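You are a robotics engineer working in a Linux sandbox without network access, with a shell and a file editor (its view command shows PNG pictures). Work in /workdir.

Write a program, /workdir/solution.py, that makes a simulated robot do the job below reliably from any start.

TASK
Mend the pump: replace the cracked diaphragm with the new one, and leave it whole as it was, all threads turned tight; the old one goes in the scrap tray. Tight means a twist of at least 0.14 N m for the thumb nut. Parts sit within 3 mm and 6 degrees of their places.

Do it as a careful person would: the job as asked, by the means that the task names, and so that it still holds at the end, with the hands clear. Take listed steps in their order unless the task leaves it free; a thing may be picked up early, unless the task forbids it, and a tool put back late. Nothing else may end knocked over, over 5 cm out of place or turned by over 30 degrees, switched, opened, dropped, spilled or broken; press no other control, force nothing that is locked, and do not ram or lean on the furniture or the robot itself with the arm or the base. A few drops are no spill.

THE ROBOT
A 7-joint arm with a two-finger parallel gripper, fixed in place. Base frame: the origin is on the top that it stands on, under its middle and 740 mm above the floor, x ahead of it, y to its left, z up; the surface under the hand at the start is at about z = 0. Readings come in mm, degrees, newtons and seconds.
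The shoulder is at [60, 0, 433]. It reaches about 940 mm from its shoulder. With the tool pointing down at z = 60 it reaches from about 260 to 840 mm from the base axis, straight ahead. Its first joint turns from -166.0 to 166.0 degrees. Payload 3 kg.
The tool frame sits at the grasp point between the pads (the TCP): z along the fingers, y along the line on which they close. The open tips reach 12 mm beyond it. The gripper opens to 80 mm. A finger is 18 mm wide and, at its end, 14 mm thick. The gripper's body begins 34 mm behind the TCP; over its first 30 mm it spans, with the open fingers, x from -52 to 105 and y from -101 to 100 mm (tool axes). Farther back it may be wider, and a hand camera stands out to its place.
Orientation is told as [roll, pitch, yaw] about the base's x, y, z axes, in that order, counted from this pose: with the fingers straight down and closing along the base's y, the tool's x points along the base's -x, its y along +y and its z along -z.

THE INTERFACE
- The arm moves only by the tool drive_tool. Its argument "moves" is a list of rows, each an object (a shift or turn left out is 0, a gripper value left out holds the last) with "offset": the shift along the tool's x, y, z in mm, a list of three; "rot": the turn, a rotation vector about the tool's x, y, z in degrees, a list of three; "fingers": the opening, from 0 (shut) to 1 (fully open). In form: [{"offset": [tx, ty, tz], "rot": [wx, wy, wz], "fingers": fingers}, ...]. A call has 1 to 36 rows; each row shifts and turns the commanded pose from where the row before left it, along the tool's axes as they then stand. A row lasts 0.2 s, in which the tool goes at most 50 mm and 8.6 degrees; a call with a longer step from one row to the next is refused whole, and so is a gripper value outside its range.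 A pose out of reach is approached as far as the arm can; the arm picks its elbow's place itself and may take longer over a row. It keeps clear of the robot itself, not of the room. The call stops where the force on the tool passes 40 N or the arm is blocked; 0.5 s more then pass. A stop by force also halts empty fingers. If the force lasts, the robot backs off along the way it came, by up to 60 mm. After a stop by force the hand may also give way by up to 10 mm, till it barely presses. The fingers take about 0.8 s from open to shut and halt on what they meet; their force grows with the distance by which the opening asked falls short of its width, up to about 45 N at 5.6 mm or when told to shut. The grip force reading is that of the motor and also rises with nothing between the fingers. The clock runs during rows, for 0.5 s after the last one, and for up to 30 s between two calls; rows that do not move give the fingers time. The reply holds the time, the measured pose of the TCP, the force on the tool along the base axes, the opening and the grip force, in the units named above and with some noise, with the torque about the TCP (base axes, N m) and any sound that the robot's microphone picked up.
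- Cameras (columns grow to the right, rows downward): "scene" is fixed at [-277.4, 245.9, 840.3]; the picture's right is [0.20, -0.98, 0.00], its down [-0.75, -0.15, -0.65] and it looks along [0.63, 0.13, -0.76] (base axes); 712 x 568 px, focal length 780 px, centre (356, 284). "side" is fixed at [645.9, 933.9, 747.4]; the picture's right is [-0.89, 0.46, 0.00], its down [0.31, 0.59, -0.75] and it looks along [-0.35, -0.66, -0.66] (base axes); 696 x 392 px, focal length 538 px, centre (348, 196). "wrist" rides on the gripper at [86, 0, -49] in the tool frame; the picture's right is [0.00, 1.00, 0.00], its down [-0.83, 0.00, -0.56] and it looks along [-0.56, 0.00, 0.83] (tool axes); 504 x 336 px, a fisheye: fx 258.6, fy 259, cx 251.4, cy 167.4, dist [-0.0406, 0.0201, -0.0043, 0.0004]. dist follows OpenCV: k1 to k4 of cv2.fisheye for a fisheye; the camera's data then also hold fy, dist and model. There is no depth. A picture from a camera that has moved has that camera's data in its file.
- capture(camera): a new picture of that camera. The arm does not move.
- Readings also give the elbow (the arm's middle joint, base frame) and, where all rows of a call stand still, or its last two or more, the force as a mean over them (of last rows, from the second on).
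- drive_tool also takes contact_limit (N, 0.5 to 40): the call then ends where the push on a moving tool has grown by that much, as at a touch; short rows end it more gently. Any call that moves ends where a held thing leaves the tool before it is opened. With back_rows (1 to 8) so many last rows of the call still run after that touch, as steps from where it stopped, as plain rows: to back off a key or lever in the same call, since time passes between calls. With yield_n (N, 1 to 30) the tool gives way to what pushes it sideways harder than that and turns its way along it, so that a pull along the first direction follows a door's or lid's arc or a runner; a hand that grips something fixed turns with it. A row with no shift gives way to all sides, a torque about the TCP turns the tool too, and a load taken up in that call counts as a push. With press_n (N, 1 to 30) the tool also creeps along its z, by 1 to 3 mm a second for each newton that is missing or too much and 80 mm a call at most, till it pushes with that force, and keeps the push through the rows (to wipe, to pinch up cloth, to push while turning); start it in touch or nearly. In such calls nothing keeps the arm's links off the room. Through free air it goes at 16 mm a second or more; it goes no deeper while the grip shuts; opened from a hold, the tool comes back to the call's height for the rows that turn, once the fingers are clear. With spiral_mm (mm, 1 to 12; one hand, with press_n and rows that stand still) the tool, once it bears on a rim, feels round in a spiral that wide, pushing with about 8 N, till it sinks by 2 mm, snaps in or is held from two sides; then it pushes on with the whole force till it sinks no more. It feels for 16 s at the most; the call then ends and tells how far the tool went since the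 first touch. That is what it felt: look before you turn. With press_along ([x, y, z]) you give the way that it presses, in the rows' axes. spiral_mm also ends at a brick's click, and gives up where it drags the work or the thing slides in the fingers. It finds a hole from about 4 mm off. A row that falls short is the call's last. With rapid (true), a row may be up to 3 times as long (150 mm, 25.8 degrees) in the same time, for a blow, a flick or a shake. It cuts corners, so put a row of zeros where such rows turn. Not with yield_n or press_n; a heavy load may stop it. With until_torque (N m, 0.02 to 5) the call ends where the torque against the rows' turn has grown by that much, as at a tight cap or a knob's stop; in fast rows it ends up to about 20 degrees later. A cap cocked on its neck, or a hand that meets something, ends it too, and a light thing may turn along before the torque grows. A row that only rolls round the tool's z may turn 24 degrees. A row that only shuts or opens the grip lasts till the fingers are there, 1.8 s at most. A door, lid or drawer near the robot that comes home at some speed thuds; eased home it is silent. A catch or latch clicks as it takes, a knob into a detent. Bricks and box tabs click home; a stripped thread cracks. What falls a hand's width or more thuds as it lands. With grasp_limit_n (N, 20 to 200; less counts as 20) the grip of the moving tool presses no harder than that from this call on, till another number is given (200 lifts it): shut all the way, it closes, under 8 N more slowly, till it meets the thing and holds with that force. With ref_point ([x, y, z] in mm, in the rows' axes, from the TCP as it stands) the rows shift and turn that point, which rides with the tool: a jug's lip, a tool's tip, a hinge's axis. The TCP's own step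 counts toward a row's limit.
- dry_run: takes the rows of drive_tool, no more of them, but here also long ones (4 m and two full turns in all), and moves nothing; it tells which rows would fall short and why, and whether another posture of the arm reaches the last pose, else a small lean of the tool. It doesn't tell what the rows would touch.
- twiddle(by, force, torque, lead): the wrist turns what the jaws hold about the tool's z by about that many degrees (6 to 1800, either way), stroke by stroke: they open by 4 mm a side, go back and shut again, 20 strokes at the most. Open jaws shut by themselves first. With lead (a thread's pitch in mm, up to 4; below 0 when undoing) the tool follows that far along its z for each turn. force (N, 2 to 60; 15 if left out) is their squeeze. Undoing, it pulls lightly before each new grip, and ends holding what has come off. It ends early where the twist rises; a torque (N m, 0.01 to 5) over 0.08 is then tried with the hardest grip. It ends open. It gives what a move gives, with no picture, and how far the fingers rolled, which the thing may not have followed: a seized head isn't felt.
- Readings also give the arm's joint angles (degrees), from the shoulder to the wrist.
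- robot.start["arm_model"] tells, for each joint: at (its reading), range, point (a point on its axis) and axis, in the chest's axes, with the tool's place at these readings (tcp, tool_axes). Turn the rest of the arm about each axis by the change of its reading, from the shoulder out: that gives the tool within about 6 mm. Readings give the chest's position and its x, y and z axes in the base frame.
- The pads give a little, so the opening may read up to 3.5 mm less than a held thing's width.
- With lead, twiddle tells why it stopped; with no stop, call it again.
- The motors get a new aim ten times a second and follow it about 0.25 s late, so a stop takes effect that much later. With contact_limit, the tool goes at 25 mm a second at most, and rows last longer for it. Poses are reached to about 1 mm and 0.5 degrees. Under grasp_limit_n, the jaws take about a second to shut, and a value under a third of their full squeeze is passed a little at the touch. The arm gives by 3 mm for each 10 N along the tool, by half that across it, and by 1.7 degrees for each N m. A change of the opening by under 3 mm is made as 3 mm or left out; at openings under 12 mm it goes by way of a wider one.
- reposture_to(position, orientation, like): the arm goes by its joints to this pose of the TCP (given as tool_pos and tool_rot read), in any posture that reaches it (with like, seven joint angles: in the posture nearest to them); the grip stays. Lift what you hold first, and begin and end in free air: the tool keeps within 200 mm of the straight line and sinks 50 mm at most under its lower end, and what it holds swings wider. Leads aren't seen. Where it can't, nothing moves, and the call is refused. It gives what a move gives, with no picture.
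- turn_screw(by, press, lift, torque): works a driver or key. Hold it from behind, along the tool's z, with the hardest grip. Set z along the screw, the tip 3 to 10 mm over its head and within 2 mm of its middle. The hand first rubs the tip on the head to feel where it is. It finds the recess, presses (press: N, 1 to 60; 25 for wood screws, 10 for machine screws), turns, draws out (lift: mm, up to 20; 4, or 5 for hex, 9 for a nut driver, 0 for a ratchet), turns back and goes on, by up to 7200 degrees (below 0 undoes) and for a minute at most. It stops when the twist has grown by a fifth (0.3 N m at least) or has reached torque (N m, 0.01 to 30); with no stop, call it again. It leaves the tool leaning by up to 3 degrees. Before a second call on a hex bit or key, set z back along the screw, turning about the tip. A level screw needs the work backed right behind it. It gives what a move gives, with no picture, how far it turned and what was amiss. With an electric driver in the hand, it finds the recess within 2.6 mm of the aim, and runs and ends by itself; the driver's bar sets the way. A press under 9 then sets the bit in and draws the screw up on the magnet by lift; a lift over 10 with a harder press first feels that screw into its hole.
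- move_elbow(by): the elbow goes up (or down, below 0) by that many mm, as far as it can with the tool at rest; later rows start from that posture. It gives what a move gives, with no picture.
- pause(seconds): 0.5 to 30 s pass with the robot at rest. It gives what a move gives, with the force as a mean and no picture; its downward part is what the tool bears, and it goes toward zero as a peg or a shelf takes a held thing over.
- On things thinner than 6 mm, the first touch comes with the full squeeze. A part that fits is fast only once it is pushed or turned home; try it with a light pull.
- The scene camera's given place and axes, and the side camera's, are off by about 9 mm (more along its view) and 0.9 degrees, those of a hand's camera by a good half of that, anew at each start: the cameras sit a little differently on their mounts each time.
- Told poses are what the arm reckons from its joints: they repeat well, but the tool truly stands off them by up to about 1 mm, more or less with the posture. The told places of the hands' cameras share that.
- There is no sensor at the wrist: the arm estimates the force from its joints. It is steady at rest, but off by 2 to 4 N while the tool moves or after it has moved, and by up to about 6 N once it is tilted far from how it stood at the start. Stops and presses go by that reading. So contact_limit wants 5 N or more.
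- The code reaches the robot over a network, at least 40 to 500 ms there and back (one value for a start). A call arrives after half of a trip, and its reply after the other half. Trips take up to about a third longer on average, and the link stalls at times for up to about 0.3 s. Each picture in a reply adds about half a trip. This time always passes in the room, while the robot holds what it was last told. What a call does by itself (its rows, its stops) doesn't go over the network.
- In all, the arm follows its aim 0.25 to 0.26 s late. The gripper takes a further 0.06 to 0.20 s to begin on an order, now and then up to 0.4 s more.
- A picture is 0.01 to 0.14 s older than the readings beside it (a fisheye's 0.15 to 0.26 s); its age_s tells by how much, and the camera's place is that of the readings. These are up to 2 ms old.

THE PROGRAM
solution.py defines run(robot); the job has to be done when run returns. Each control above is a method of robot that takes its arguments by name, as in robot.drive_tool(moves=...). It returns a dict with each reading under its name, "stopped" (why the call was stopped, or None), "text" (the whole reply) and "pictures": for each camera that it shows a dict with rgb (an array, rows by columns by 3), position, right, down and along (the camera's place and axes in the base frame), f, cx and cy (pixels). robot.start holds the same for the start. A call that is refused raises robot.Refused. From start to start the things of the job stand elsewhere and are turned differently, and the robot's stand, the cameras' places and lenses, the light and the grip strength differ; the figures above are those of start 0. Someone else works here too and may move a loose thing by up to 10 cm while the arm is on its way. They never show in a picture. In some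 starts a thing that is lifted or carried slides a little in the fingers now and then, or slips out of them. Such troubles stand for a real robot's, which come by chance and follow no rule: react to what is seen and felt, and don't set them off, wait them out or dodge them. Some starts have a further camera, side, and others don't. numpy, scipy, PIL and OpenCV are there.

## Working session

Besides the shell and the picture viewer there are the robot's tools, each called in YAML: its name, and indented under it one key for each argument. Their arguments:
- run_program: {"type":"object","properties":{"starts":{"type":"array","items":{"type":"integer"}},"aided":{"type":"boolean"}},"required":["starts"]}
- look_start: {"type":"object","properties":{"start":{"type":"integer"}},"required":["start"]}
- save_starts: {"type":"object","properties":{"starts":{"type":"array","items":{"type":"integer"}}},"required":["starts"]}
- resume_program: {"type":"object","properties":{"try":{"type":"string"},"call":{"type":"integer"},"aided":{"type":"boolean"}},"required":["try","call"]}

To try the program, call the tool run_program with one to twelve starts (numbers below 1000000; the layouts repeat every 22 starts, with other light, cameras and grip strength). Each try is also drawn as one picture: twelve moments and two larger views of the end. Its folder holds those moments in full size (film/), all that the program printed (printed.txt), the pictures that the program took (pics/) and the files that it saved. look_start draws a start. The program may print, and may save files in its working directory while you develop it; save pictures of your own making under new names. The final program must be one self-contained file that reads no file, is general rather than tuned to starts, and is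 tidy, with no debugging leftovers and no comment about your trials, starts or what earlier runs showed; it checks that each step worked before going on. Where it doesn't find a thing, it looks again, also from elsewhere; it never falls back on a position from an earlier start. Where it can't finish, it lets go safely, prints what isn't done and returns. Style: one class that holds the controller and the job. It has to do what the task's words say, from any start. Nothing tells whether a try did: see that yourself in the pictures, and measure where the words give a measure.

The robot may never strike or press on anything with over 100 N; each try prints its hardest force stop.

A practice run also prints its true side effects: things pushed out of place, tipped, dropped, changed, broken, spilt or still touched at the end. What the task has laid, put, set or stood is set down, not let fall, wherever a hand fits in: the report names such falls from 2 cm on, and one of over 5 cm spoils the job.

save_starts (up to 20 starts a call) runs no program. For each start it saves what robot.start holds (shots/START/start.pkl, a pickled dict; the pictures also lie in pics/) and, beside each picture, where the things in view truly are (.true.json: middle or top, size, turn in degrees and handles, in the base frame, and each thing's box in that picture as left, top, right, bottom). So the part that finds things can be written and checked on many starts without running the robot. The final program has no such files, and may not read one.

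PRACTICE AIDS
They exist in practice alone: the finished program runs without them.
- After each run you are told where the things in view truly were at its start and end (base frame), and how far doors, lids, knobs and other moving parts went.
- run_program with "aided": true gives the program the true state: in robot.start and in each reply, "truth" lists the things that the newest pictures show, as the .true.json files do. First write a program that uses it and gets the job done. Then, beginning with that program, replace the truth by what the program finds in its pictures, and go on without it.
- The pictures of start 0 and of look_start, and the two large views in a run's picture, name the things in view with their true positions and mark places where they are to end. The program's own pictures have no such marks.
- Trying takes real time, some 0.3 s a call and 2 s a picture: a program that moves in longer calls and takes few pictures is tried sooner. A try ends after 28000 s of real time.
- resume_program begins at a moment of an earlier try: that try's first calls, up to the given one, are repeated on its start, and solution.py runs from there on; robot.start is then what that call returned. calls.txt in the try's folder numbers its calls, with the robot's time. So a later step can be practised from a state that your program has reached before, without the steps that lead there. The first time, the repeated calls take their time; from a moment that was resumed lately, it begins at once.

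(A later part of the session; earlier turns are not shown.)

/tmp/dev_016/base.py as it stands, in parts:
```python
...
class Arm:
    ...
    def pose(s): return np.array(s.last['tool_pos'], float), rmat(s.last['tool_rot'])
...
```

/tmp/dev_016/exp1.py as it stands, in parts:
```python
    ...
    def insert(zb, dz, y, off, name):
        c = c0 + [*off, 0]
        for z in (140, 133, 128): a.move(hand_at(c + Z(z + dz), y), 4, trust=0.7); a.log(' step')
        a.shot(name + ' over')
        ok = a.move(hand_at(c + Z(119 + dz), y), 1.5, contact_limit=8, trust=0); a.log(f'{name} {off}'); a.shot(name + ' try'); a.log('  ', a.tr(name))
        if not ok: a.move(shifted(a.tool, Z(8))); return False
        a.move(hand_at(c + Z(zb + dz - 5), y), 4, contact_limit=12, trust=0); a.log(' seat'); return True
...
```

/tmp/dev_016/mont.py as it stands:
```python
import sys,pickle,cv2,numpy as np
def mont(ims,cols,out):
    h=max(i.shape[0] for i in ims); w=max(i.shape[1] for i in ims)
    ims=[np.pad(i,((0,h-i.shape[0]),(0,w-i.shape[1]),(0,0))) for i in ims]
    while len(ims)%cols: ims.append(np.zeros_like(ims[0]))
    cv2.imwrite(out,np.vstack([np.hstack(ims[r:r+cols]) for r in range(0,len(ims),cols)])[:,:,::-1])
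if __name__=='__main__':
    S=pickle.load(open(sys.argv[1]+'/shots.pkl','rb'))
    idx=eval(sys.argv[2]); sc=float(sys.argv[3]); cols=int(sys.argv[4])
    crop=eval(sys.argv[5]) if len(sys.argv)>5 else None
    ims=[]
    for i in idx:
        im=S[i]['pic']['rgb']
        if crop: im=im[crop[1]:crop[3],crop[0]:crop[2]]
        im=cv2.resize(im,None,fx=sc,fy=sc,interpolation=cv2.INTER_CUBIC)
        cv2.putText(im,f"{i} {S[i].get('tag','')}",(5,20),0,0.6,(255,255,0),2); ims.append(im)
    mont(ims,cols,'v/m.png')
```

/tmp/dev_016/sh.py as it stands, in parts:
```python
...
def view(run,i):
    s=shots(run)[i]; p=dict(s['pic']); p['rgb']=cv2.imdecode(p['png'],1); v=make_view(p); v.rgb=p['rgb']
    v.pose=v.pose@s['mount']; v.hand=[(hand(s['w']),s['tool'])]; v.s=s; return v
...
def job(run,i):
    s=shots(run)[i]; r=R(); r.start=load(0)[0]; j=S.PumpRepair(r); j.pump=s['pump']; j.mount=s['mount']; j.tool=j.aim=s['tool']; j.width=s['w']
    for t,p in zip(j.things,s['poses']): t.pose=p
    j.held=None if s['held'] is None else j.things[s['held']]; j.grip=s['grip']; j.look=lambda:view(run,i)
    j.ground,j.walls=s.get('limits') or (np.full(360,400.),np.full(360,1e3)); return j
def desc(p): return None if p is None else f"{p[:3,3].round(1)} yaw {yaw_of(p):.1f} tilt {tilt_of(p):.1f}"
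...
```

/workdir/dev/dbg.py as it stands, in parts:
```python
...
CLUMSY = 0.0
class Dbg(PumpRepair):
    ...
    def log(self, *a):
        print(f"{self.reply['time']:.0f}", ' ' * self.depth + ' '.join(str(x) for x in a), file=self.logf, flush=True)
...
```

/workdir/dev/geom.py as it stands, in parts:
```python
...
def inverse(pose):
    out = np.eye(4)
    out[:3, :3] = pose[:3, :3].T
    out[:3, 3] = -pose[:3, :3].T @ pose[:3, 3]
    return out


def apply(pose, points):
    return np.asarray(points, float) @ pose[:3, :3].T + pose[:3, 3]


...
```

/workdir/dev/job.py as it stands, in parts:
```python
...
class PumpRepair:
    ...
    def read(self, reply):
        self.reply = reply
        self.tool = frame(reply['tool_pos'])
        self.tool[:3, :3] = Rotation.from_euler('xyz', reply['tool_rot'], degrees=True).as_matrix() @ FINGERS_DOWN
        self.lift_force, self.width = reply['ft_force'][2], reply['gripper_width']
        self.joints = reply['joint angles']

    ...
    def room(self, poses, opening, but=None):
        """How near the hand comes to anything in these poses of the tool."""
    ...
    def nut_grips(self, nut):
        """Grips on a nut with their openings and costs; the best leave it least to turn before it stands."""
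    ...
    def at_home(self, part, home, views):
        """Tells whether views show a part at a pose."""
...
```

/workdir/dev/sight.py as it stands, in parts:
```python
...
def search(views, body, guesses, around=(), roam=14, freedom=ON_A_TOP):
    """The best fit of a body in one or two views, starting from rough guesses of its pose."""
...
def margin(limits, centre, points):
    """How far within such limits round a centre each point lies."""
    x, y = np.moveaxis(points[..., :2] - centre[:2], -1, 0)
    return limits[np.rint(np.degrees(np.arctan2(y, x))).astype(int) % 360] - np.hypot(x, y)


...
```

run_program:
  starts: [0,2,8,13,14,16,20]
  aided: true

```text
start 0: the program ran to its end; ended at 947 s after 522 calls; force stops 0; side effects: none; picture: runs/017_start0/film.png
truly, at the start (base frame, mm): new diaphragm middle [294.0, 318.0, 6.0], turned -97.0 degrees; valve plate middle [406.0, 371.0, 100.0], turned -135.0 degrees; seal ring middle [400.0, 378.0, 107.0], turned -135.0 degrees; pump head middle [406.0, 371.0, 121.0], turned -135.0 degrees; thumb nut middle [428.0, 350.0, 131.0], turned -135.0 degrees; thumb nut middle [410.0, 417.0, 131.0], turned -135.0 degrees; thumb nut middle [361.0, 368.0, 131.0], turned -135.0 degrees; cracked diaphragm middle [406.0, 371.0, 86.0], turned -135.0 degrees; scrap top [223.0, 131.0, 4.0], turned -132.0 degrees
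truly, at the end (base frame, mm): new diaphragm middle [402.0, 387.0, 86.0], turned -15.0 degrees; valve plate middle [406.0, 372.0, 100.0], turned -135.0 degrees; seal ring middle [399.0, 379.0, 106.0], turned -135.0 degrees; pump head middle [406.0, 372.0, 120.0], turned -135.0 degrees; thumb nut middle [428.0, 350.0, 130.0], turned 34.0 degrees; thumb nut middle [410.0, 417.0, 130.0], turned 180.0 degrees; thumb nut middle [361.0, 368.0, 130.0], turned 151.0 degrees; cracked diaphragm middle [249.0, 144.0, 10.0], turned 143.0 degrees; scrap top [223.0, 131.0, 4.0], turned -132.0 degrees; leaflet middle [609.0, 254.0, 133.0], turned -137.0 degrees; scrap tray middle [223.0, 131.0, 14.0], turned -132.0 degrees
The pump is mended.

start 2: the program ran to its end; ended at 795 s after 420 calls; force stops 0; side effects: none; picture: runs/017_start2/film.png
truly, at the start (base frame, mm): new diaphragm middle [699.0, 495.0, 6.0], turned 20.0 degrees; valve plate middle [477.0, 301.0, 100.0], turned -135.0 degrees; seal ring middle [470.0, 307.0, 107.0], turned -135.0 degrees; pump head middle [477.0, 301.0, 121.0], turned -135.0 degrees; thumb nut middle [499.0, 279.0, 131.0], turned -135.0 degrees; thumb nut middle [481.0, 346.0, 131.0], turned -135.0 degrees; thumb nut middle [432.0, 297.0, 131.0], turned -135.0 degrees; cracked diaphragm middle [477.0, 301.0, 86.0], turned -135.0 degrees; scrap top [293.0, 60.0, 4.0], turned -132.0 degrees; leaflet middle [625.0, 107.0, 133.0], turned -133.0 degrees; scrap tray middle [293.0, 60.0, 14.0], turned -132.0 degrees
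truly, at the end (base frame, mm): new diaphragm middle [462.0, 305.0, 86.0], turned 105.0 degrees; valve plate middle [477.0, 301.0, 100.0], turned -135.0 degrees; seal ring middle [471.0, 308.0, 106.0], turned -135.0 degrees; pump head middle [477.0, 301.0, 120.0], turned -135.0 degrees; thumb nut middle [499.0, 279.0, 130.0], turned 62.0 degrees; thumb nut middle [481.0, 346.0, 130.0], turned 137.0 degrees; thumb nut middle [432.0, 297.0, 130.0], turned 71.0 degrees; cracked diaphragm middle [311.0, 59.0, 10.0], turned 150.0 degrees; scrap top [294.0, 60.0, 4.0], turned -132.0 degrees; leaflet middle [625.0, 107.0, 133.0], turned -133.0 degrees; scrap tray middle [294.0, 60.0, 14.0], turned -132.0 degrees
The pump is mended.

start 8: the program ran to its end; ended at 815 s after 381 calls; force stops 0; side effects: none; picture: runs/017_start8/film.png
truly, at the start (base frame, mm): new diaphragm middle [394.0, 364.0, 6.0], turned 79.0 degrees; valve plate middle [336.0, 442.0, 100.0], turned -135.0 degrees; seal ring middle [329.0, 449.0, 107.0], turned -135.0 degrees; pump head middle [336.0, 442.0, 121.0], turned -135.0 degrees; thumb nut middle [357.0, 421.0, 131.0], turned -135.0 degrees; thumb nut middle [339.0, 488.0, 131.0], turned -135.0 degrees; thumb nut middle [290.0, 439.0, 131.0], turned -135.0 degrees; cracked diaphragm middle [336.0, 442.0, 86.0], turned -135.0 degrees; scrap top [152.0, 201.0, 4.0], turned -132.0 degrees
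truly, at the end (base frame, mm): new diaphragm middle [320.0, 446.0, 86.0], turned 105.0 degrees; valve plate middle [336.0, 443.0, 100.0], turned -135.0 degrees; seal ring middle [329.0, 450.0, 106.0], turned -135.0 degrees; pump head middle [335.0, 442.0, 120.0], turned -135.0 degrees; thumb nut middle [357.0, 421.0, 130.0], turned 62.0 degrees; thumb nut middle [339.0, 488.0, 130.0], turned -150.0 degrees; thumb nut middle [290.0, 439.0, 130.0], turned 130.0 degrees; cracked diaphragm middle [158.0, 215.0, 10.0], turned 155.0 degrees; scrap top [152.0, 202.0, 4.0], turned -132.0 degrees; leaflet middle [563.0, 216.0, 133.0], turned -133.0 degrees; scrap tray middle [152.0, 202.0, 14.0], turned -132.0 degrees
The pump is mended.

start 13: the program ran to its end; ended at 673 s after 313 calls; force stops 0; side effects: none; picture: runs/017_start13/film.png
truly, at the start (base frame, mm): new diaphragm middle [269.0, 242.0, 6.0], turned -87.0 degrees; valve plate middle [336.0, 371.0, 100.0], turned 45.0 degrees; seal ring middle [343.0, 364.0, 107.0], turned 45.0 degrees; pump head middle [336.0, 371.0, 121.0], turned 45.0 degrees; thumb nut middle [315.0, 393.0, 131.0], turned 45.0 degrees; thumb nut middle [333.0, 326.0, 131.0], turned 45.0 degrees; thumb nut middle [382.0, 375.0, 131.0], turned 45.0 degrees; cracked diaphragm middle [336.0, 371.0, 86.0], turned 45.0 degrees; scrap top [520.0, 612.0, 4.0], turned 48.0 degrees
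truly, at the end (base frame, mm): new diaphragm middle [352.0, 368.0, 86.0], turned -75.0 degrees; valve plate middle [336.0, 372.0, 100.0], turned 45.0 degrees; seal ring middle [343.0, 365.0, 107.0], turned 45.0 degrees; pump head middle [336.0, 372.0, 121.0], turned 45.0 degrees; thumb nut middle [315.0, 393.0, 131.0], turned -39.0 degrees; thumb nut middle [333.0, 326.0, 131.0], turned -51.0 degrees; thumb nut middle [114.0, 451.0, 13.0], turned 137.0 degrees; cracked diaphragm middle [509.0, 619.0, 10.0], turned 52.0 degrees; scrap top [514.0, 612.0, 4.0], turned 48.0 degrees; leaflet middle [202.0, 685.0, 133.0], turned 42.0 degrees
Stopped: the thumb nut lies where the hand cannot take it. Not done: turn the thumb nuts tight.

start 14: the program ran to its end; ended at 827 s after 477 calls; force stops 0; side effects: none; picture: runs/017_start14/film.png
truly, at the start (base frame, mm): new diaphragm middle [517.0, 205.0, 6.0], turned 17.0 degrees; valve plate middle [477.0, 301.0, 100.0], turned -135.0 degrees; seal ring middle [470.0, 308.0, 107.0], turned -135.0 degrees; pump head middle [477.0, 301.0, 121.0], turned -135.0 degrees; thumb nut middle [499.0, 279.0, 131.0], turned -135.0 degrees; thumb nut middle [481.0, 346.0, 131.0], turned -135.0 degrees; thumb nut middle [432.0, 297.0, 131.0], turned -135.0 degrees; cracked diaphragm middle [477.0, 301.0, 86.0], turned -135.0 degrees; scrap top [293.0, 60.0, 4.0], turned -132.0 degrees; leaflet middle [633.0, 45.0, 133.0], turned -138.0 degrees; filter carton middle [382.0, -318.0, 45.0], turned -139.0 degrees; scrap tray middle [293.0, 60.0, 14.0], turned -132.0 degrees
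truly, at the end (base frame, mm): new diaphragm middle [474.0, 317.0, 86.0], turned -15.0 degrees; valve plate middle [478.0, 301.0, 100.0], turned -135.0 degrees; pump head middle [477.0, 301.0, 120.0], turned -135.0 degrees; thumb nut middle [499.0, 279.0, 130.0], turned 56.0 degrees; thumb nut middle [481.0, 346.0, 130.0], turned 177.0 degrees; thumb nut middle [432.0, 297.0, 130.0], turned 122.0 degrees; cracked diaphragm middle [320.0, 78.0, 10.0], turned 136.0 degrees; scrap top [293.0, 60.0, 4.0], turned -132.0 degrees; leaflet middle [633.0, 45.0, 133.0], turned -138.0 degrees; scrap tray middle [293.0, 60.0, 14.0], turned -132.0 degrees
The pump is mended.

start 16: the program ran to its end; ended at 843 s after 444 calls; force stops 0; side effects: none; picture: runs/017_start16/film.png
truly, at the start (base frame, mm): new diaphragm middle [295.0, -125.0, 6.0], turned 108.0 degrees; valve plate middle [450.0, -75.0, 100.0], turned 0.0 degrees; pump head middle [450.0, -75.0, 121.0], turned 0.0 degrees; thumb nut middle [450.0, -45.0, 131.0], turned 0.0 degrees; thumb nut middle [415.0, -105.0, 131.0], turned 0.0 degrees; thumb nut middle [485.0, -105.0, 131.0], turned 0.0 degrees; cracked diaphragm middle [450.0, -75.0, 86.0], turned 0.0 degrees; scrap top [750.0, -35.0, 4.0], turned 3.0 degrees
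truly, at the end (base frame, mm): new diaphragm middle [441.0, -90.0, 86.0], turned 120.0 degrees; valve plate middle [451.0, -75.0, 100.0], turned 0.0 degrees; seal ring middle [450.0, -85.0, 106.0], turned 0.0 degrees; pump head middle [449.0, -75.0, 120.0], turned 0.0 degrees; thumb nut middle [450.0, -45.0, 130.0], turned -177.0 degrees; thumb nut middle [415.0, -105.0, 130.0], turned 53.0 degrees; thumb nut middle [485.0, -105.0, 130.0], turned -12.0 degrees; cracked diaphragm middle [745.0, -25.0, 10.0], turned 11.0 degrees; scrap top [750.0, -35.0, 4.0], turned 3.0 degrees; leaflet middle [458.0, 230.0, 133.0], turned -2.0 degrees; scrap tray middle [750.0, -35.0, 14.0], turned 3.0 degrees
The pump is mended.

start 20: the program ran to its end; ended at 793 s after 382 calls; force stops 0; side effects: none; picture: runs/017_start20/film.png
truly, at the start (base frame, mm): new diaphragm middle [12.0, 347.0, 6.0], turned 13.0 degrees; valve plate middle [75.0, 500.0, 100.0], turned 90.0 degrees; seal ring middle [85.0, 500.0, 107.0], turned 90.0 degrees; pump head middle [75.0, 500.0, 121.0], turned 90.0 degrees; thumb nut middle [45.0, 500.0, 131.0], turned 90.0 degrees; thumb nut middle [105.0, 465.0, 131.0], turned 90.0 degrees; thumb nut middle [105.0, 535.0, 131.0], turned 90.0 degrees; cracked diaphragm middle [75.0, 500.0, 86.0], turned 90.0 degrees; scrap top [35.0, 800.0, 4.0], turned 93.0 degrees; leaflet middle [-222.0, 478.0, 133.0], turned 97.0 degrees
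truly, at the end (base frame, mm): new diaphragm middle [90.0, 508.0, 86.0], turned -30.0 degrees; valve plate middle [75.0, 501.0, 100.0], turned 90.0 degrees; seal ring middle [85.0, 501.0, 107.0], turned 90.0 degrees; pump head middle [75.0, 499.0, 120.0], turned 90.0 degrees; thumb nut middle [45.0, 500.0, 130.0], turned -108.0 degrees; thumb nut middle [105.0, 465.0, 130.0], turned -177.0 degrees; thumb nut middle [105.0, 535.0, 130.0], turned -147.0 degrees; cracked diaphragm middle [21.0, 800.0, 10.0], turned 91.0 degrees; scrap top [30.0, 797.0, 4.0], turned 93.0 degrees; leaflet middle [-222.0, 478.0, 133.0], turned 97.0 degrees; scrap tray middle [30.0, 797.0, 14.0], turned 93.0 degrees
The pump is mended.
```

```bash
cd /workdir; cat > dev/odd.py <<'E'
"""irregular events of runs: odd.py PREFIX"""
import sys,glob,re,collections
for r in sorted(glob.glob(f'/workdir/runs/{sys.argv[1]}*')):
    L=open(r+'/log.txt').read().splitlines(); c=collections.Counter(l.split()[1] for l in L if len(l.split())>1)
    dry=open(r+'/calls.txt').read().count('dry_run')
    print('==',r.split('/')[-1],'picks',c['pick'],'parks',c['park'],'unwind',c['unwind'],'recog',c['recognise='],'dry',dry,'|',open(r+'/printed.txt').read().strip()[:70])
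    for l in L:
        if re.search(r'SHORT|dropped|CLUMSY|SOUND|(pick|grip|down|nut|tighten)= False|at_home.*False|blocked|passed|Error|File',l) or (' ! ' in l and not re.search('F changed|torque g|held thing',l)): print('  ',re.sub(' +',' ',l)[:120])
E
python3 dev/odd.py 017; sed -n '/screw_on thumb 210/,$p' runs/017_start13/log.txt | cut -c1-110; for s in 13 20; do sed -n '/ scrap$/,/bring new/p' runs/017_start$s/log.txt | cut -c1-100; done
```

```text
== 017_start0 picks 9 parks 5 unwind 0 recog 7 dry 152 | The pump is mended.
== 017_start13 picks 9 parks 5 unwind 1 recog 9 dry 15 | Stopped: the thumb nut lies where the hand cannot take it. Not done: t
   261 SOUND thud
   261 dropped= True 
== 017_start14 picks 10 parks 6 unwind 0 recog 7 dry 87 | The pump is mended.
== 017_start16 picks 12 parks 7 unwind 1 recog 10 dry 22 | The pump is mended.
   246 SOUND thud
   246 dropped= True 
   537 SOUND thud
   537 dropped= True 
   537 start_nut= False 
   570 start_nut= False 
   604 start_nut= False 
== 017_start2 picks 10 parks 6 unwind 1 recog 6 dry 26 | The pump is mended.
== 017_start20 picks 9 parks 5 unwind 2 recog 7 dry 15 | The pump is mended.
   11 ! [-170.8, 354.9, 382.7] 33 w 79.9 q 119 119 SHORT
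== 017_start8 picks 9 parks 5 unwind 0 recog 7 dry 15 | The pump is mended.
583 screw_on thumb 210
585  locate= thumb #63 (379.6,523.3,0.0 y-256.3 t0.0)
585  pick thumb #63
585   best_grip= thumb (379.6,523.3,26.0 y-255.0 t0.0v) 37 
598  start_nut 210
603   measure_grip= True #65 (-1.7,-0.3,25.1 y1.3 t0.7v) w24.1
609   ! [333.7, 326.3, 148.5] -133 w 24.1 q 48 -137 row 7: F changed by 
614   pull_test= True F -9.0 z 148.0
666 screw_on thumb 330
669  locate= thumb #66 (113.3,451.3,26.1 y-206.2 t0.0v)
669  pick thumb #66
669 withdraw
346  scrap
351   locate= scrap #33 (519.9,611.9,-0.0 y47.7 t0.0)
351   measure_grip= True #34 (-0.4,0.2,12.7 y29.9 t0.4v) w55.7
351   set_down (519.9,611.9,25.4 y82.5 t12.0v) 4
363    measure_grip= True #35 (-0.0,0.0,13.3 y29.6 t0.5v) w55.7
378  recognise= #36#37 cracked 0.98(517.6,613.2,4.0 y52.1 t0.0) 
378  locate= cracked #36#37 (517.6,613.2,4.0 y52.1 t0.0)
383  locate= scrap #38 (514.6,612.6,-0.0 y47.8 t0.0)
383 bring new  
346  scrap
351   locate= scrap #32 (34.6,799.5,0.0 y-266.9 t0.0)
351   measure_grip= True #33 (0.1,-0.9,13.4 y29.8 t0.3v) w55.6
351   set_down (34.6,799.5,25.5 y-238.7 t12.0v) 4
358    measure_grip= True #34 (-0.8,0.0,13.9 y29.9 t0.4v) w55.6
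372  recognise= #35#36 cracked 0.93(30.5,799.8,4.0 y-269.0 t0.0) 
372  locate= cracked #35#36 (30.5,799.8,4.0 y-269.0 t0.0)
377  locate= scrap #37 (30.1,796.8,0.0 y-267.0 t0.0)
377 bring new  
```

```bash
cd /workdir; sed -n '/^25[0-9] /,/bring pump/p' runs/017_start13/log.txt | cut -c1-110; cat > /tmp/t9.py <<'E'
import sys; sys.path.insert(0,'/workdir/dev')
from sh import *
run='017_start13'; j=job(run,66); it=j.nuts[2]; print(desc(it.pose), [t for t in view(run,66).s['truth'] if t['name']=='thumb nut'][-1])
print('margin',margin(j.walls,j.pump[:3,3],it.pose[:3,3]), apply(inverse(j.pump),it.pose[:3,3]))
print(sorted([round(j.room([t],o,it),1) for t,o,c in j.nut_grips(it)])[-8:])
E
python3 /tmp/t9.py; python3 dev/sh.py 017_start13 '[15,16,17,66]' 1 2
```

```text
257  pull_test= False F 0.3 z 153.3
258  bring thumb  
258   park
258    measure_grip= True #14 (1.0,-0.1,24.7 y0.0 t1.6v) w23.8
261    ! [247.9, 372.7, 189.8] 155 w 0.0 q 37 -80 row 11: the held thing left the tool; the commanded pose is 
261    SOUND thud
261    dropped= True 
268   recognise= #15#16 thumb 0.93(112.8,453.1,26.0 y-166.2 t0.0v) 
273   recognise= #17#18 thumb 0.99(113.3,451.8,26.1 y-192.3 t0.0v) 
273   locate= thumb #17#18 (113.3,451.8,26.1 y-180.3 t0.0v)
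273 bring pump  
[113.3 451.8  26.1] yaw -180.3 tilt 180.0 {'name': 'thumb nut', 'centre': [114.0, 451.0, 13.0], 'size': [25.0, 25.0, 26.0], 'yaw': 137.0, 'tilt': 180, 'foot_top_z': [0.0, 26.0]}
margin 754.3400503366263 [-101.01  223.93   26.05]
[np.float64(-6.1), np.float64(-5.9), np.float64(-5.1), np.float64(-4.9), np.float64(-3.5), np.float64(-2.8), np.float64(-2.1), np.float64(2.9)]
```

View /workdir/v/m.png

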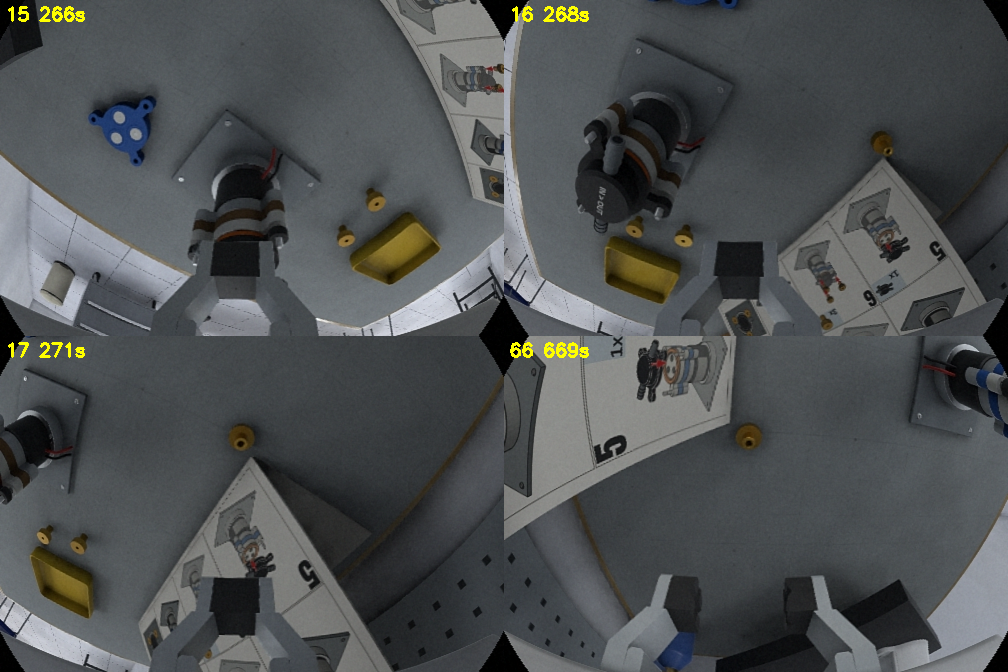

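```bash
cd /workdir; ls; ls runs | tail -20; wc -l dev/*.py; cat dev/build.sh
```

```text
dev
pics
runs
shots
solution.py
start0
v
014_start4
014_start5
015_start16
015_start4
015_start5
016_start0
016_start1
016_start13
016_start14
016_start16
016_start2
016_start20
016_start8
017_start0
017_start13
017_start14
017_start16
017_start2
017_start20
017_start8
    69 dev/aid.py
    63 dev/arm0.py
    53 dev/base.py
    13 dev/brief.py
    66 dev/dbg.py
    43 dev/exp1.py
    64 dev/exp2.py
    28 dev/exp3.py
   154 dev/geom.py
   749 dev/job.py
    17 dev/mont.py
    71 dev/motion.py
     8 dev/odd.py
    55 dev/parts.py
    39 dev/sh.py
   232 dev/sight.py
   131 dev/solid.py
    28 dev/tools.py
    45 dev/vt.py
  1928 total
cd /workdir
cat dev/geom.py dev/solid.py dev/parts.py dev/sight.py dev/motion.py dev/job.py > solution.py
if [ "$1" = dev ]; then cat dev/dbg.py >> solution.py; else printf '\n\ndef run(robot):\n    PumpRepair(robot).work()\n' >> solution.py; fi
python3 -c "import solution"
```

```bash
cd /workdir; cat dev/geom.py dev/solid.py dev/parts.py
```

```text
import functools
import itertools
import math
from types import SimpleNamespace as Record

import cv2
import numpy as np
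from scipy import ndimage
from scipy.optimize import least_squares
from scipy.spatial.transform import Rotation

# ---------------------------------------------------------------- poses

UP = np.array([0.0, 0.0, 1.0])
FINGERS_DOWN = np.diag([-1.0, 1.0, -1.0])


def wrap(angle, period=360.0):
    return (angle + period / 2) % period - period / 2


def polar(radius, angle, z=0.0):
    return np.array([radius * math.cos(math.radians(angle)), radius * math.sin(math.radians(angle)), z])


def bearing(v):
    return math.degrees(math.atan2(v[1], v[0]))


def unit(v):
    return v / np.maximum(np.linalg.norm(v, axis=-1, keepdims=True), 1e-9)


def frame(place=(0, 0, 0), turn=(0, 0, 0)):
    """A 4 x 4 pose from a place and a rotation vector in degrees."""
    pose = np.eye(4)
    pose[:3, :3] = Rotation.from_rotvec(turn, degrees=True).as_matrix()
    pose[:3, 3] = place
    return pose


def level(place, yaw):
    return frame(place, (0, 0, yaw))


def hand_at(place, yaw, lean=0.0):
    """The tool pointing down; a positive lean tips the hand away from its camera's side."""
    pose = level(place, yaw) @ frame(turn=(0, lean, 0))
    pose[:3, :3] = pose[:3, :3] @ FINGERS_DOWN
    return pose


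def inverse(pose):
    out = np.eye(4)
    out[:3, :3] = pose[:3, :3].T
    out[:3, 3] = -pose[:3, :3].T @ pose[:3, 3]
    return out


def apply(pose, points):
    return np.asarray(points, float) @ pose[:3, :3].T + pose[:3, 3]


def shifted(pose, by):
    return frame(by) @ pose


def yaw_of(pose):
    return bearing(pose[:3, 1]) - 90.0


def tilt_of(pose):
    return angle_between(pose[:3, 2], UP)


def angle_between(a, b):
    return math.degrees(math.acos(np.clip(unit(a) @ unit(b), -1, 1)))


def turn_between(a, b):
    """The rotation vector, in degrees and in a's axes, that turns a into b."""
    return Rotation.from_matrix(a[:3, :3].T @ b[:3, :3]).as_rotvec(degrees=True)


# ---------------------------------------------------------------- cameras

def colour_of(rgb):
    """Brightness and two hues of each pixel, against the picture's middling grey."""
    rgb = np.asarray(rgb, np.float32)[..., :3] + 3
    top = rgb.max(2)
    neutral = (rgb.min(2) > 0.75 * top) & (top > 60)
    rgb = rgb / (np.median(rgb[neutral], 0) if neutral.any() else 128)
    mean = rgb.mean(2)
    return np.dstack([0.35 * np.log(mean), *(-np.diff(rgb, axis=2).transpose(2, 0, 1) / (mean + 0.1))])


def make_view(picture):
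    pose = np.eye(4)
    u, _, vt = np.linalg.svd(np.array([picture['right'], picture['down'], picture['along']], float).T)
    pose[:3, :3] = u @ vt
    pose[:3, 3] = picture['position']
    return Record(colour=colour_of(picture['rgb']), pose=pose, hand=[], dist=picture.get('dist'),
                  focal=np.array([picture['f'], picture.get('fy', picture['f'])], float),
                  centre=np.array([picture['cx'], picture['cy']], float))


def fisheye_gain(view, theta):
    k, t = view.dist, theta * theta
    return 1 + t * (k[0] + t * (k[1] + t * (k[2] + t * k[3])))


def to_pixels(view, q):
    """Pixels of points given in the camera's own axes."""
    if view.dist is None:
        return view.centre + view.focal * q[..., :2] / np.maximum(q[..., 2:], 1e-3)
    r = np.hypot(q[..., 0], q[..., 1]) + 1e-9
    theta = np.arctan2(r, q[..., 2])
    return view.centre + view.focal * q[..., :2] * (theta * fisheye_gain(view, theta) / r)[..., None]


def to_rays(view, pixels):
    """Unit rays, in the camera's own axes, through pixels."""
    m = (np.asarray(pixels, float) - view.centre) / view.focal
    if view.dist is None:
        return unit(np.concatenate([m, np.ones_like(m[..., :1])], -1))
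    bent = theta = np.linalg.norm(m, axis=-1, keepdims=True) + 1e-9
    for _ in range(4):
        theta = bent / fisheye_gain(view, theta)
    return np.concatenate([m / bent * np.sin(theta), np.cos(theta)], -1)


def project(view, points):
    return to_pixels(view, apply(inverse(view.pose), points))


def sight_lines(view, pixels):
    return to_rays(view, pixels) @ view.pose[:3, :3].T


def on_plane(view, pixels, z):
    eye, rays = view.pose[:3, 3], sight_lines(view, pixels)
    return eye + rays * (z - eye[2]) / np.minimum(rays[..., 2:], -1e-3)


def sample(image, pixels):
    """Bilinear samples of an image at pixels of any shape; zero outside it."""
    flat = np.asarray(pixels, np.float32).reshape(-1, 2)
    count, width = len(flat), 1024
    grid = np.zeros((count // width + 1, width, 2), np.float32)
    grid.reshape(-1, 2)[:count] = flat
    out = cv2.remap(image, grid, None, cv2.INTER_LINEAR, borderMode=cv2.BORDER_CONSTANT)
    return out.reshape((-1,) + image.shape[2:])[:count].reshape(np.shape(pixels)[:-1] + image.shape[2:])


# ---------------------------------------------------------------- solids

# Paints as (brightness, red against green, green against blue), all measured against the bench.
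COLOURS = {'bench': (-0.02, 0, 0), 'grey': (-0.08, 0, 0), 'slate': (-0.17, 0, 0), 'black': (-0.4, 0, 0),
           'hole': (-0.55, 0, 0), 'white': (0.11, 0.03, 0.03), 'brown': (-0.2, 0.27, 0.25), 'brass': (-0.1, 0.3, 0.55),
           'yellow': (-0.1, 0.26, 0.88), 'orange': (-0.1, 0.86, 0.45), 'blue': (-0.2, -0.35, -0.63), 'hand': (0, 0, 0)}
PAINTS = tuple(COLOURS)
PALETTE = np.array(list(COLOURS.values()))


def rod(paint, place, radius, length, turn=(0, 0, 0)):
    return paint, frame(place, turn), (radius, radius, length), True


def block(paint, place, half_x, half_y, height, yaw=0.0):
    return paint, level(place, yaw), (half_x, half_y, height), False


def solid(pieces):
    """Rods and blocks, each rising along its own z, gathered into one body."""
    paints, poses, sizes, rounds = zip(*pieces)
    return Record(paint=np.array([PAINTS.index(p) for p in paints]), pose=np.array(poses),
                  size=np.array(sizes, float), round=np.array(rounds))


def joined(placed):
    """One body from (body, pose) pairs."""
    return Record(paint=np.concatenate([b.paint for b, _ in placed]),
                  pose=np.concatenate([pose @ b.pose for b, pose in placed]),
                  size=np.concatenate([b.size for b, _ in placed]),
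                  round=np.concatenate([b.round for b, _ in placed]))


def cast(body, eye, rays):
    """For each ray: the distance to the body, the piece that is hit (-1 for none) and whether on an end face."""
    axes = body.pose[:, :3, :3].astype(np.float32)
    start = np.einsum('mj,mjk->km', eye - body.pose[:, :3, 3], axes).astype(np.float32)
    step = [rays.astype(np.float32) @ axes[:, :, k].T + np.float32(1e-7) for k in range(3)]
    size = body.size.T.astype(np.float32)

    def slab(k, low, high):
        a, b = (low - start[k]) / step[k], (high - start[k]) / step[k]
        return np.minimum(a, b), np.maximum(a, b)

    with np.errstate(divide='ignore', invalid='ignore'):
        z_in, z_out = slab(2, 0, size[2])
        (x_in, x_out), (y_in, y_out) = slab(0, -size[0], size[0]), slab(1, -size[1], size[1])
        a = step[0] ** 2 + step[1] ** 2
        middle = -(start[0] * step[0] + start[1] * step[1]) / a
        half = np.sqrt(size[0] ** 2 / a - ((start[0] * step[1] - start[1] * step[0]) / a) ** 2)
        side_in = np.where(body.round, middle - half, np.maximum(x_in, y_in))
        side_out = np.where(body.round, middle + half, np.minimum(x_out, y_out))
        enter = np.maximum(side_in, z_in)
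        enter = np.where((enter < np.minimum(side_out, z_out)) & (enter > 0), enter, np.inf)
    piece = enter.argmin(1)
    each = np.arange(len(rays))
    distance = enter[each, piece]
    return distance, np.where(np.isfinite(distance), piece, -1), z_in[each, piece] > side_in[each, piece]


def outlines(body, eye, spacing):
    """Points along the rims, edges and silhouettes of every piece, with their directions and pieces."""
    points, tangents, owners = [], [], []

    def line(a, b):
        count = int(np.linalg.norm(np.subtract(b, a)) / spacing)
        part = (np.arange(count)[:, None] + 0.5) / max(count, 1)
        return a + part * np.subtract(b, a), np.tile(unit(np.subtract(b, a)), (count, 1))

    for k, (pose, (sx, sy, height), is_round) in enumerate(zip(body.pose, body.size, body.round)):
        levels = (height,) if height < 0.5 else (0.0, height)
        if is_round:
            angle = np.linspace(0, 2 * np.pi, max(12, int(2 * np.pi * sx / spacing)), endpoint=False)
            ring = np.stack([np.cos(angle), np.sin(angle), 0 * angle], 1)
            curves = [(sx * ring + z * UP, ring[:, [1, 0, 2]] * [-1, 1, 0]) for z in levels]
            seen_from = apply(inverse(pose), eye)
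            spread = math.degrees(math.acos(min(1.0, sx / max(math.hypot(*seen_from[:2]), 1e-6))))
            feet = [polar(sx, bearing(seen_from) + sign * spread) for sign in (-1, 1)]
        else:
            feet = [np.array([sx * i, sy * j, 0.0]) for i, j in ((1, 1), (-1, 1), (-1, -1), (1, -1))]
            curves = [line(feet[i - 1] + z * UP, feet[i] + z * UP) for i in range(4) for z in levels]
        curves += [line(foot, foot + height * UP) for foot in feet]
        points.append(apply(pose, np.concatenate([c[0] for c in curves])))
        tangents.append(np.concatenate([c[1] for c in curves]) @ pose[:3, :3].T)
        owners.append(np.full(len(points[-1]), k))
    return np.concatenate(points), np.concatenate(tangents), np.concatenate(owners)


def visible_edges(view, body, pose, around=()):
    """The edges of a body at a pose that a view shows as a change of paint, with the other bodies around it.

    Each has a point in the body's frame, a pixel, a normal and the change of colour along that normal.
    """
    eye = view.pose[:3, 3]
    scene = joined([(body, pose), *around, *view.hand])
    spacing = max(1.0, 2.5 * np.linalg.norm(pose[:3, 3] - eye) / view.focal[0])
    points, tangents, owner = outlines(joined([(body, pose)]), eye, spacing)
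    pixels = project(view, points)
    along = unit(project(view, points + 0.2 * tangents) - pixels)
    normal = np.stack([-along[:, 1], along[:, 0]], 1)
    reach = np.linalg.norm(points - eye, axis=1)
    sides = [cast(scene, eye, sight_lines(view, pixels + s * 0.6 * normal)) for s in (-1, 1)]
    (far_a, piece_a, _), (far_b, piece_b, _) = sides
    paint_a, paint_b = (np.where(p < 0, 0, scene.paint[p]) for p in (piece_a, piece_b))
    keep = ((piece_a == owner) & (far_b > reach - 1.5)) | ((piece_b == owner) & (far_a > reach - 1.5))
    change = PALETTE[paint_b] - PALETTE[paint_a]
    keep &= (np.linalg.norm(change, axis=1) > 0.1) & (np.maximum(paint_a, paint_b) != PAINTS.index('hand'))
    keep &= np.all((pixels > 3) & (pixels < np.array(view.colour.shape[1::-1]) - 4), axis=1)
    return Record(point=apply(inverse(pose), points[keep]), pixel=pixels[keep], normal=normal[keep], change=change[keep])


def skeleton(body):
    """Points all over a body's edges."""
    if not hasattr(body, 'skeleton'):
        body.skeleton = outlines(body, 1e4 * UP, 6.0)[0]
    return body.skeleton


def rested(body, pose, top):
    """The pose, raised or lowered until the body rests on a top."""
    return shifted(pose, (top - apply(pose, skeleton(body))[:, 2].min()) * UP)


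def distances(body, points):
    """How far each point lies outside the body; below zero within it."""
    q = np.einsum('nmj,mjk->nmk', points[:, None] - body.pose[:, :3, 3], body.pose[:, :3, :3])
    across = np.where(body.round, np.hypot(q[..., 0], q[..., 1]) - body.size[:, 0],
                      (np.abs(q[..., :2]) - body.size[:, :2]).max(-1))
    return np.maximum(across, np.maximum(-q[..., 2], q[..., 2] - body.size[:, 2])).min(1)


# ---------------------------------------------------------------- the pump's parts (mm; origin in the middle of the underside)

LUGS = (90.0, 210.0, 330.0)
STUD_CIRCLE, NUT_HEAD = 40.0, 21.0


def lugged(paint, height, holes=True):
    pieces = [rod(paint, (0, 0, 0), 28.4, height)]
    for a in LUGS:
        pieces += [rod(paint, polar(STUD_CIRCLE, a), 7.5, height), block(paint, polar(32, a), 6, 5.2, height, a)]
        if holes:
            pieces.append(rod('hole', polar(STUD_CIRCLE, a, height), 3.1, 0.05))
    return pieces


def diaphragm(paint):
    return solid(lugged(paint, 12) + [rod('white', polar(15, a + 180, 12), 7.3, 0.3) for a in LUGS])


NUT = solid([rod('brass', (0, 0, 0), 5.75, 16.2), rod('brass', (0, 0, 16.2), 12.3, 9.8)]
            + [rod('hole', (0, 0, z), 2.1, 0.05) for z in (-0.05, 26)])
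VALVE = solid(lugged('white', 12.2) + [rod('orange', (0, 0, 12.2), 27, 4.3), rod('hand', (0, 0, 16.5), 23, 0.02)]
              + [rod('white', (0, 0, 16.5), 19, 0.04)] + [rod('black', polar(12, a + 180, 16.5), 4.8, 0.1) for a in LUGS])
HEAD = solid(lugged('black', 8) + [rod('black', (0, 0, 8), 23.3, 12.3), rod('black', (0, 0, 8), 21, 15)]
             + [rod('slate', (s * 22, 0, 14.7), 5.5, 24, (0, s * 90, 0)) for s in (-1, 1)]
             + [block('grey', (0, 0, 23), 13, 1.8, 0.05)])
MOTOR = solid([block('grey', (0, 0, 0), 70, 55, 5), rod('grey', (0, 0, 5), 36, 10), rod('black', (0, 0, 15), 29, 50)]
              + [(p, shifted(q, 65 * UP), s, r) for p, q, s, r in lugged('grey', 15, False)]
              + [rod('grey', polar(STUD_CIRCLE, a, 80), 2.5, 45) for a in LUGS])
OLD, NEW = diaphragm('brown'), diaphragm('blue')
TRAY = solid([block('yellow', (0, 0, 0), 75, 65, 4)] + [block('yellow', (s * 73, 0, 0), 2, 65, 28) for s in (-1, 1)]
             + [block('yellow', (0, s * 63, 0), 75, 2, 28) for s in (-1, 1)])
PUMP = joined([(MOTOR, frame()), (OLD, frame(80 * UP)), (VALVE, frame(92 * UP)), (HEAD, frame(109 * UP))]
              + [(NUT, frame(polar(STUD_CIRCLE, a, 118))) for a in LUGS])


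@functools.lru_cache(maxsize=32)
def hand(opening):
    """The gripper with its wrist and camera, in the tool's frame."""
    pieces = [block('hand', (0, 0, -100), 32, 102, 66), block('hand', (-39, 0, -100), 14, 18, 66),
              block('hand', (0, 0, -250), 46, 46, 150), block('hand', (87, 0, -66), 19, 15, 32),
              block('hand', (50, 0, -70), 19, 10, 16)]
    for side in (-1, 1):
        pieces += [block('hand', (0, side * (opening / 2 + 7), -12), 9, 7, 24),
                   block('hand', (0, side * (opening / 2 + 17), -34), 11, 13, 22)]
    return solid(pieces)


def thing(name, body, paint, height, across, **more):
    """A loose thing; paint and across tell the patch of colour that gives it away, repeat the turn that it looks alike in."""
    return Record(**{**dict(name=name, body=body, paint=paint, height=height, across=across, pose=None, repeat=120.0,
                            width=56.0, opening=70.0, grip=14.2, elbow_room=57.0, seat=None, sure=0.72, astray=False), **more})
```

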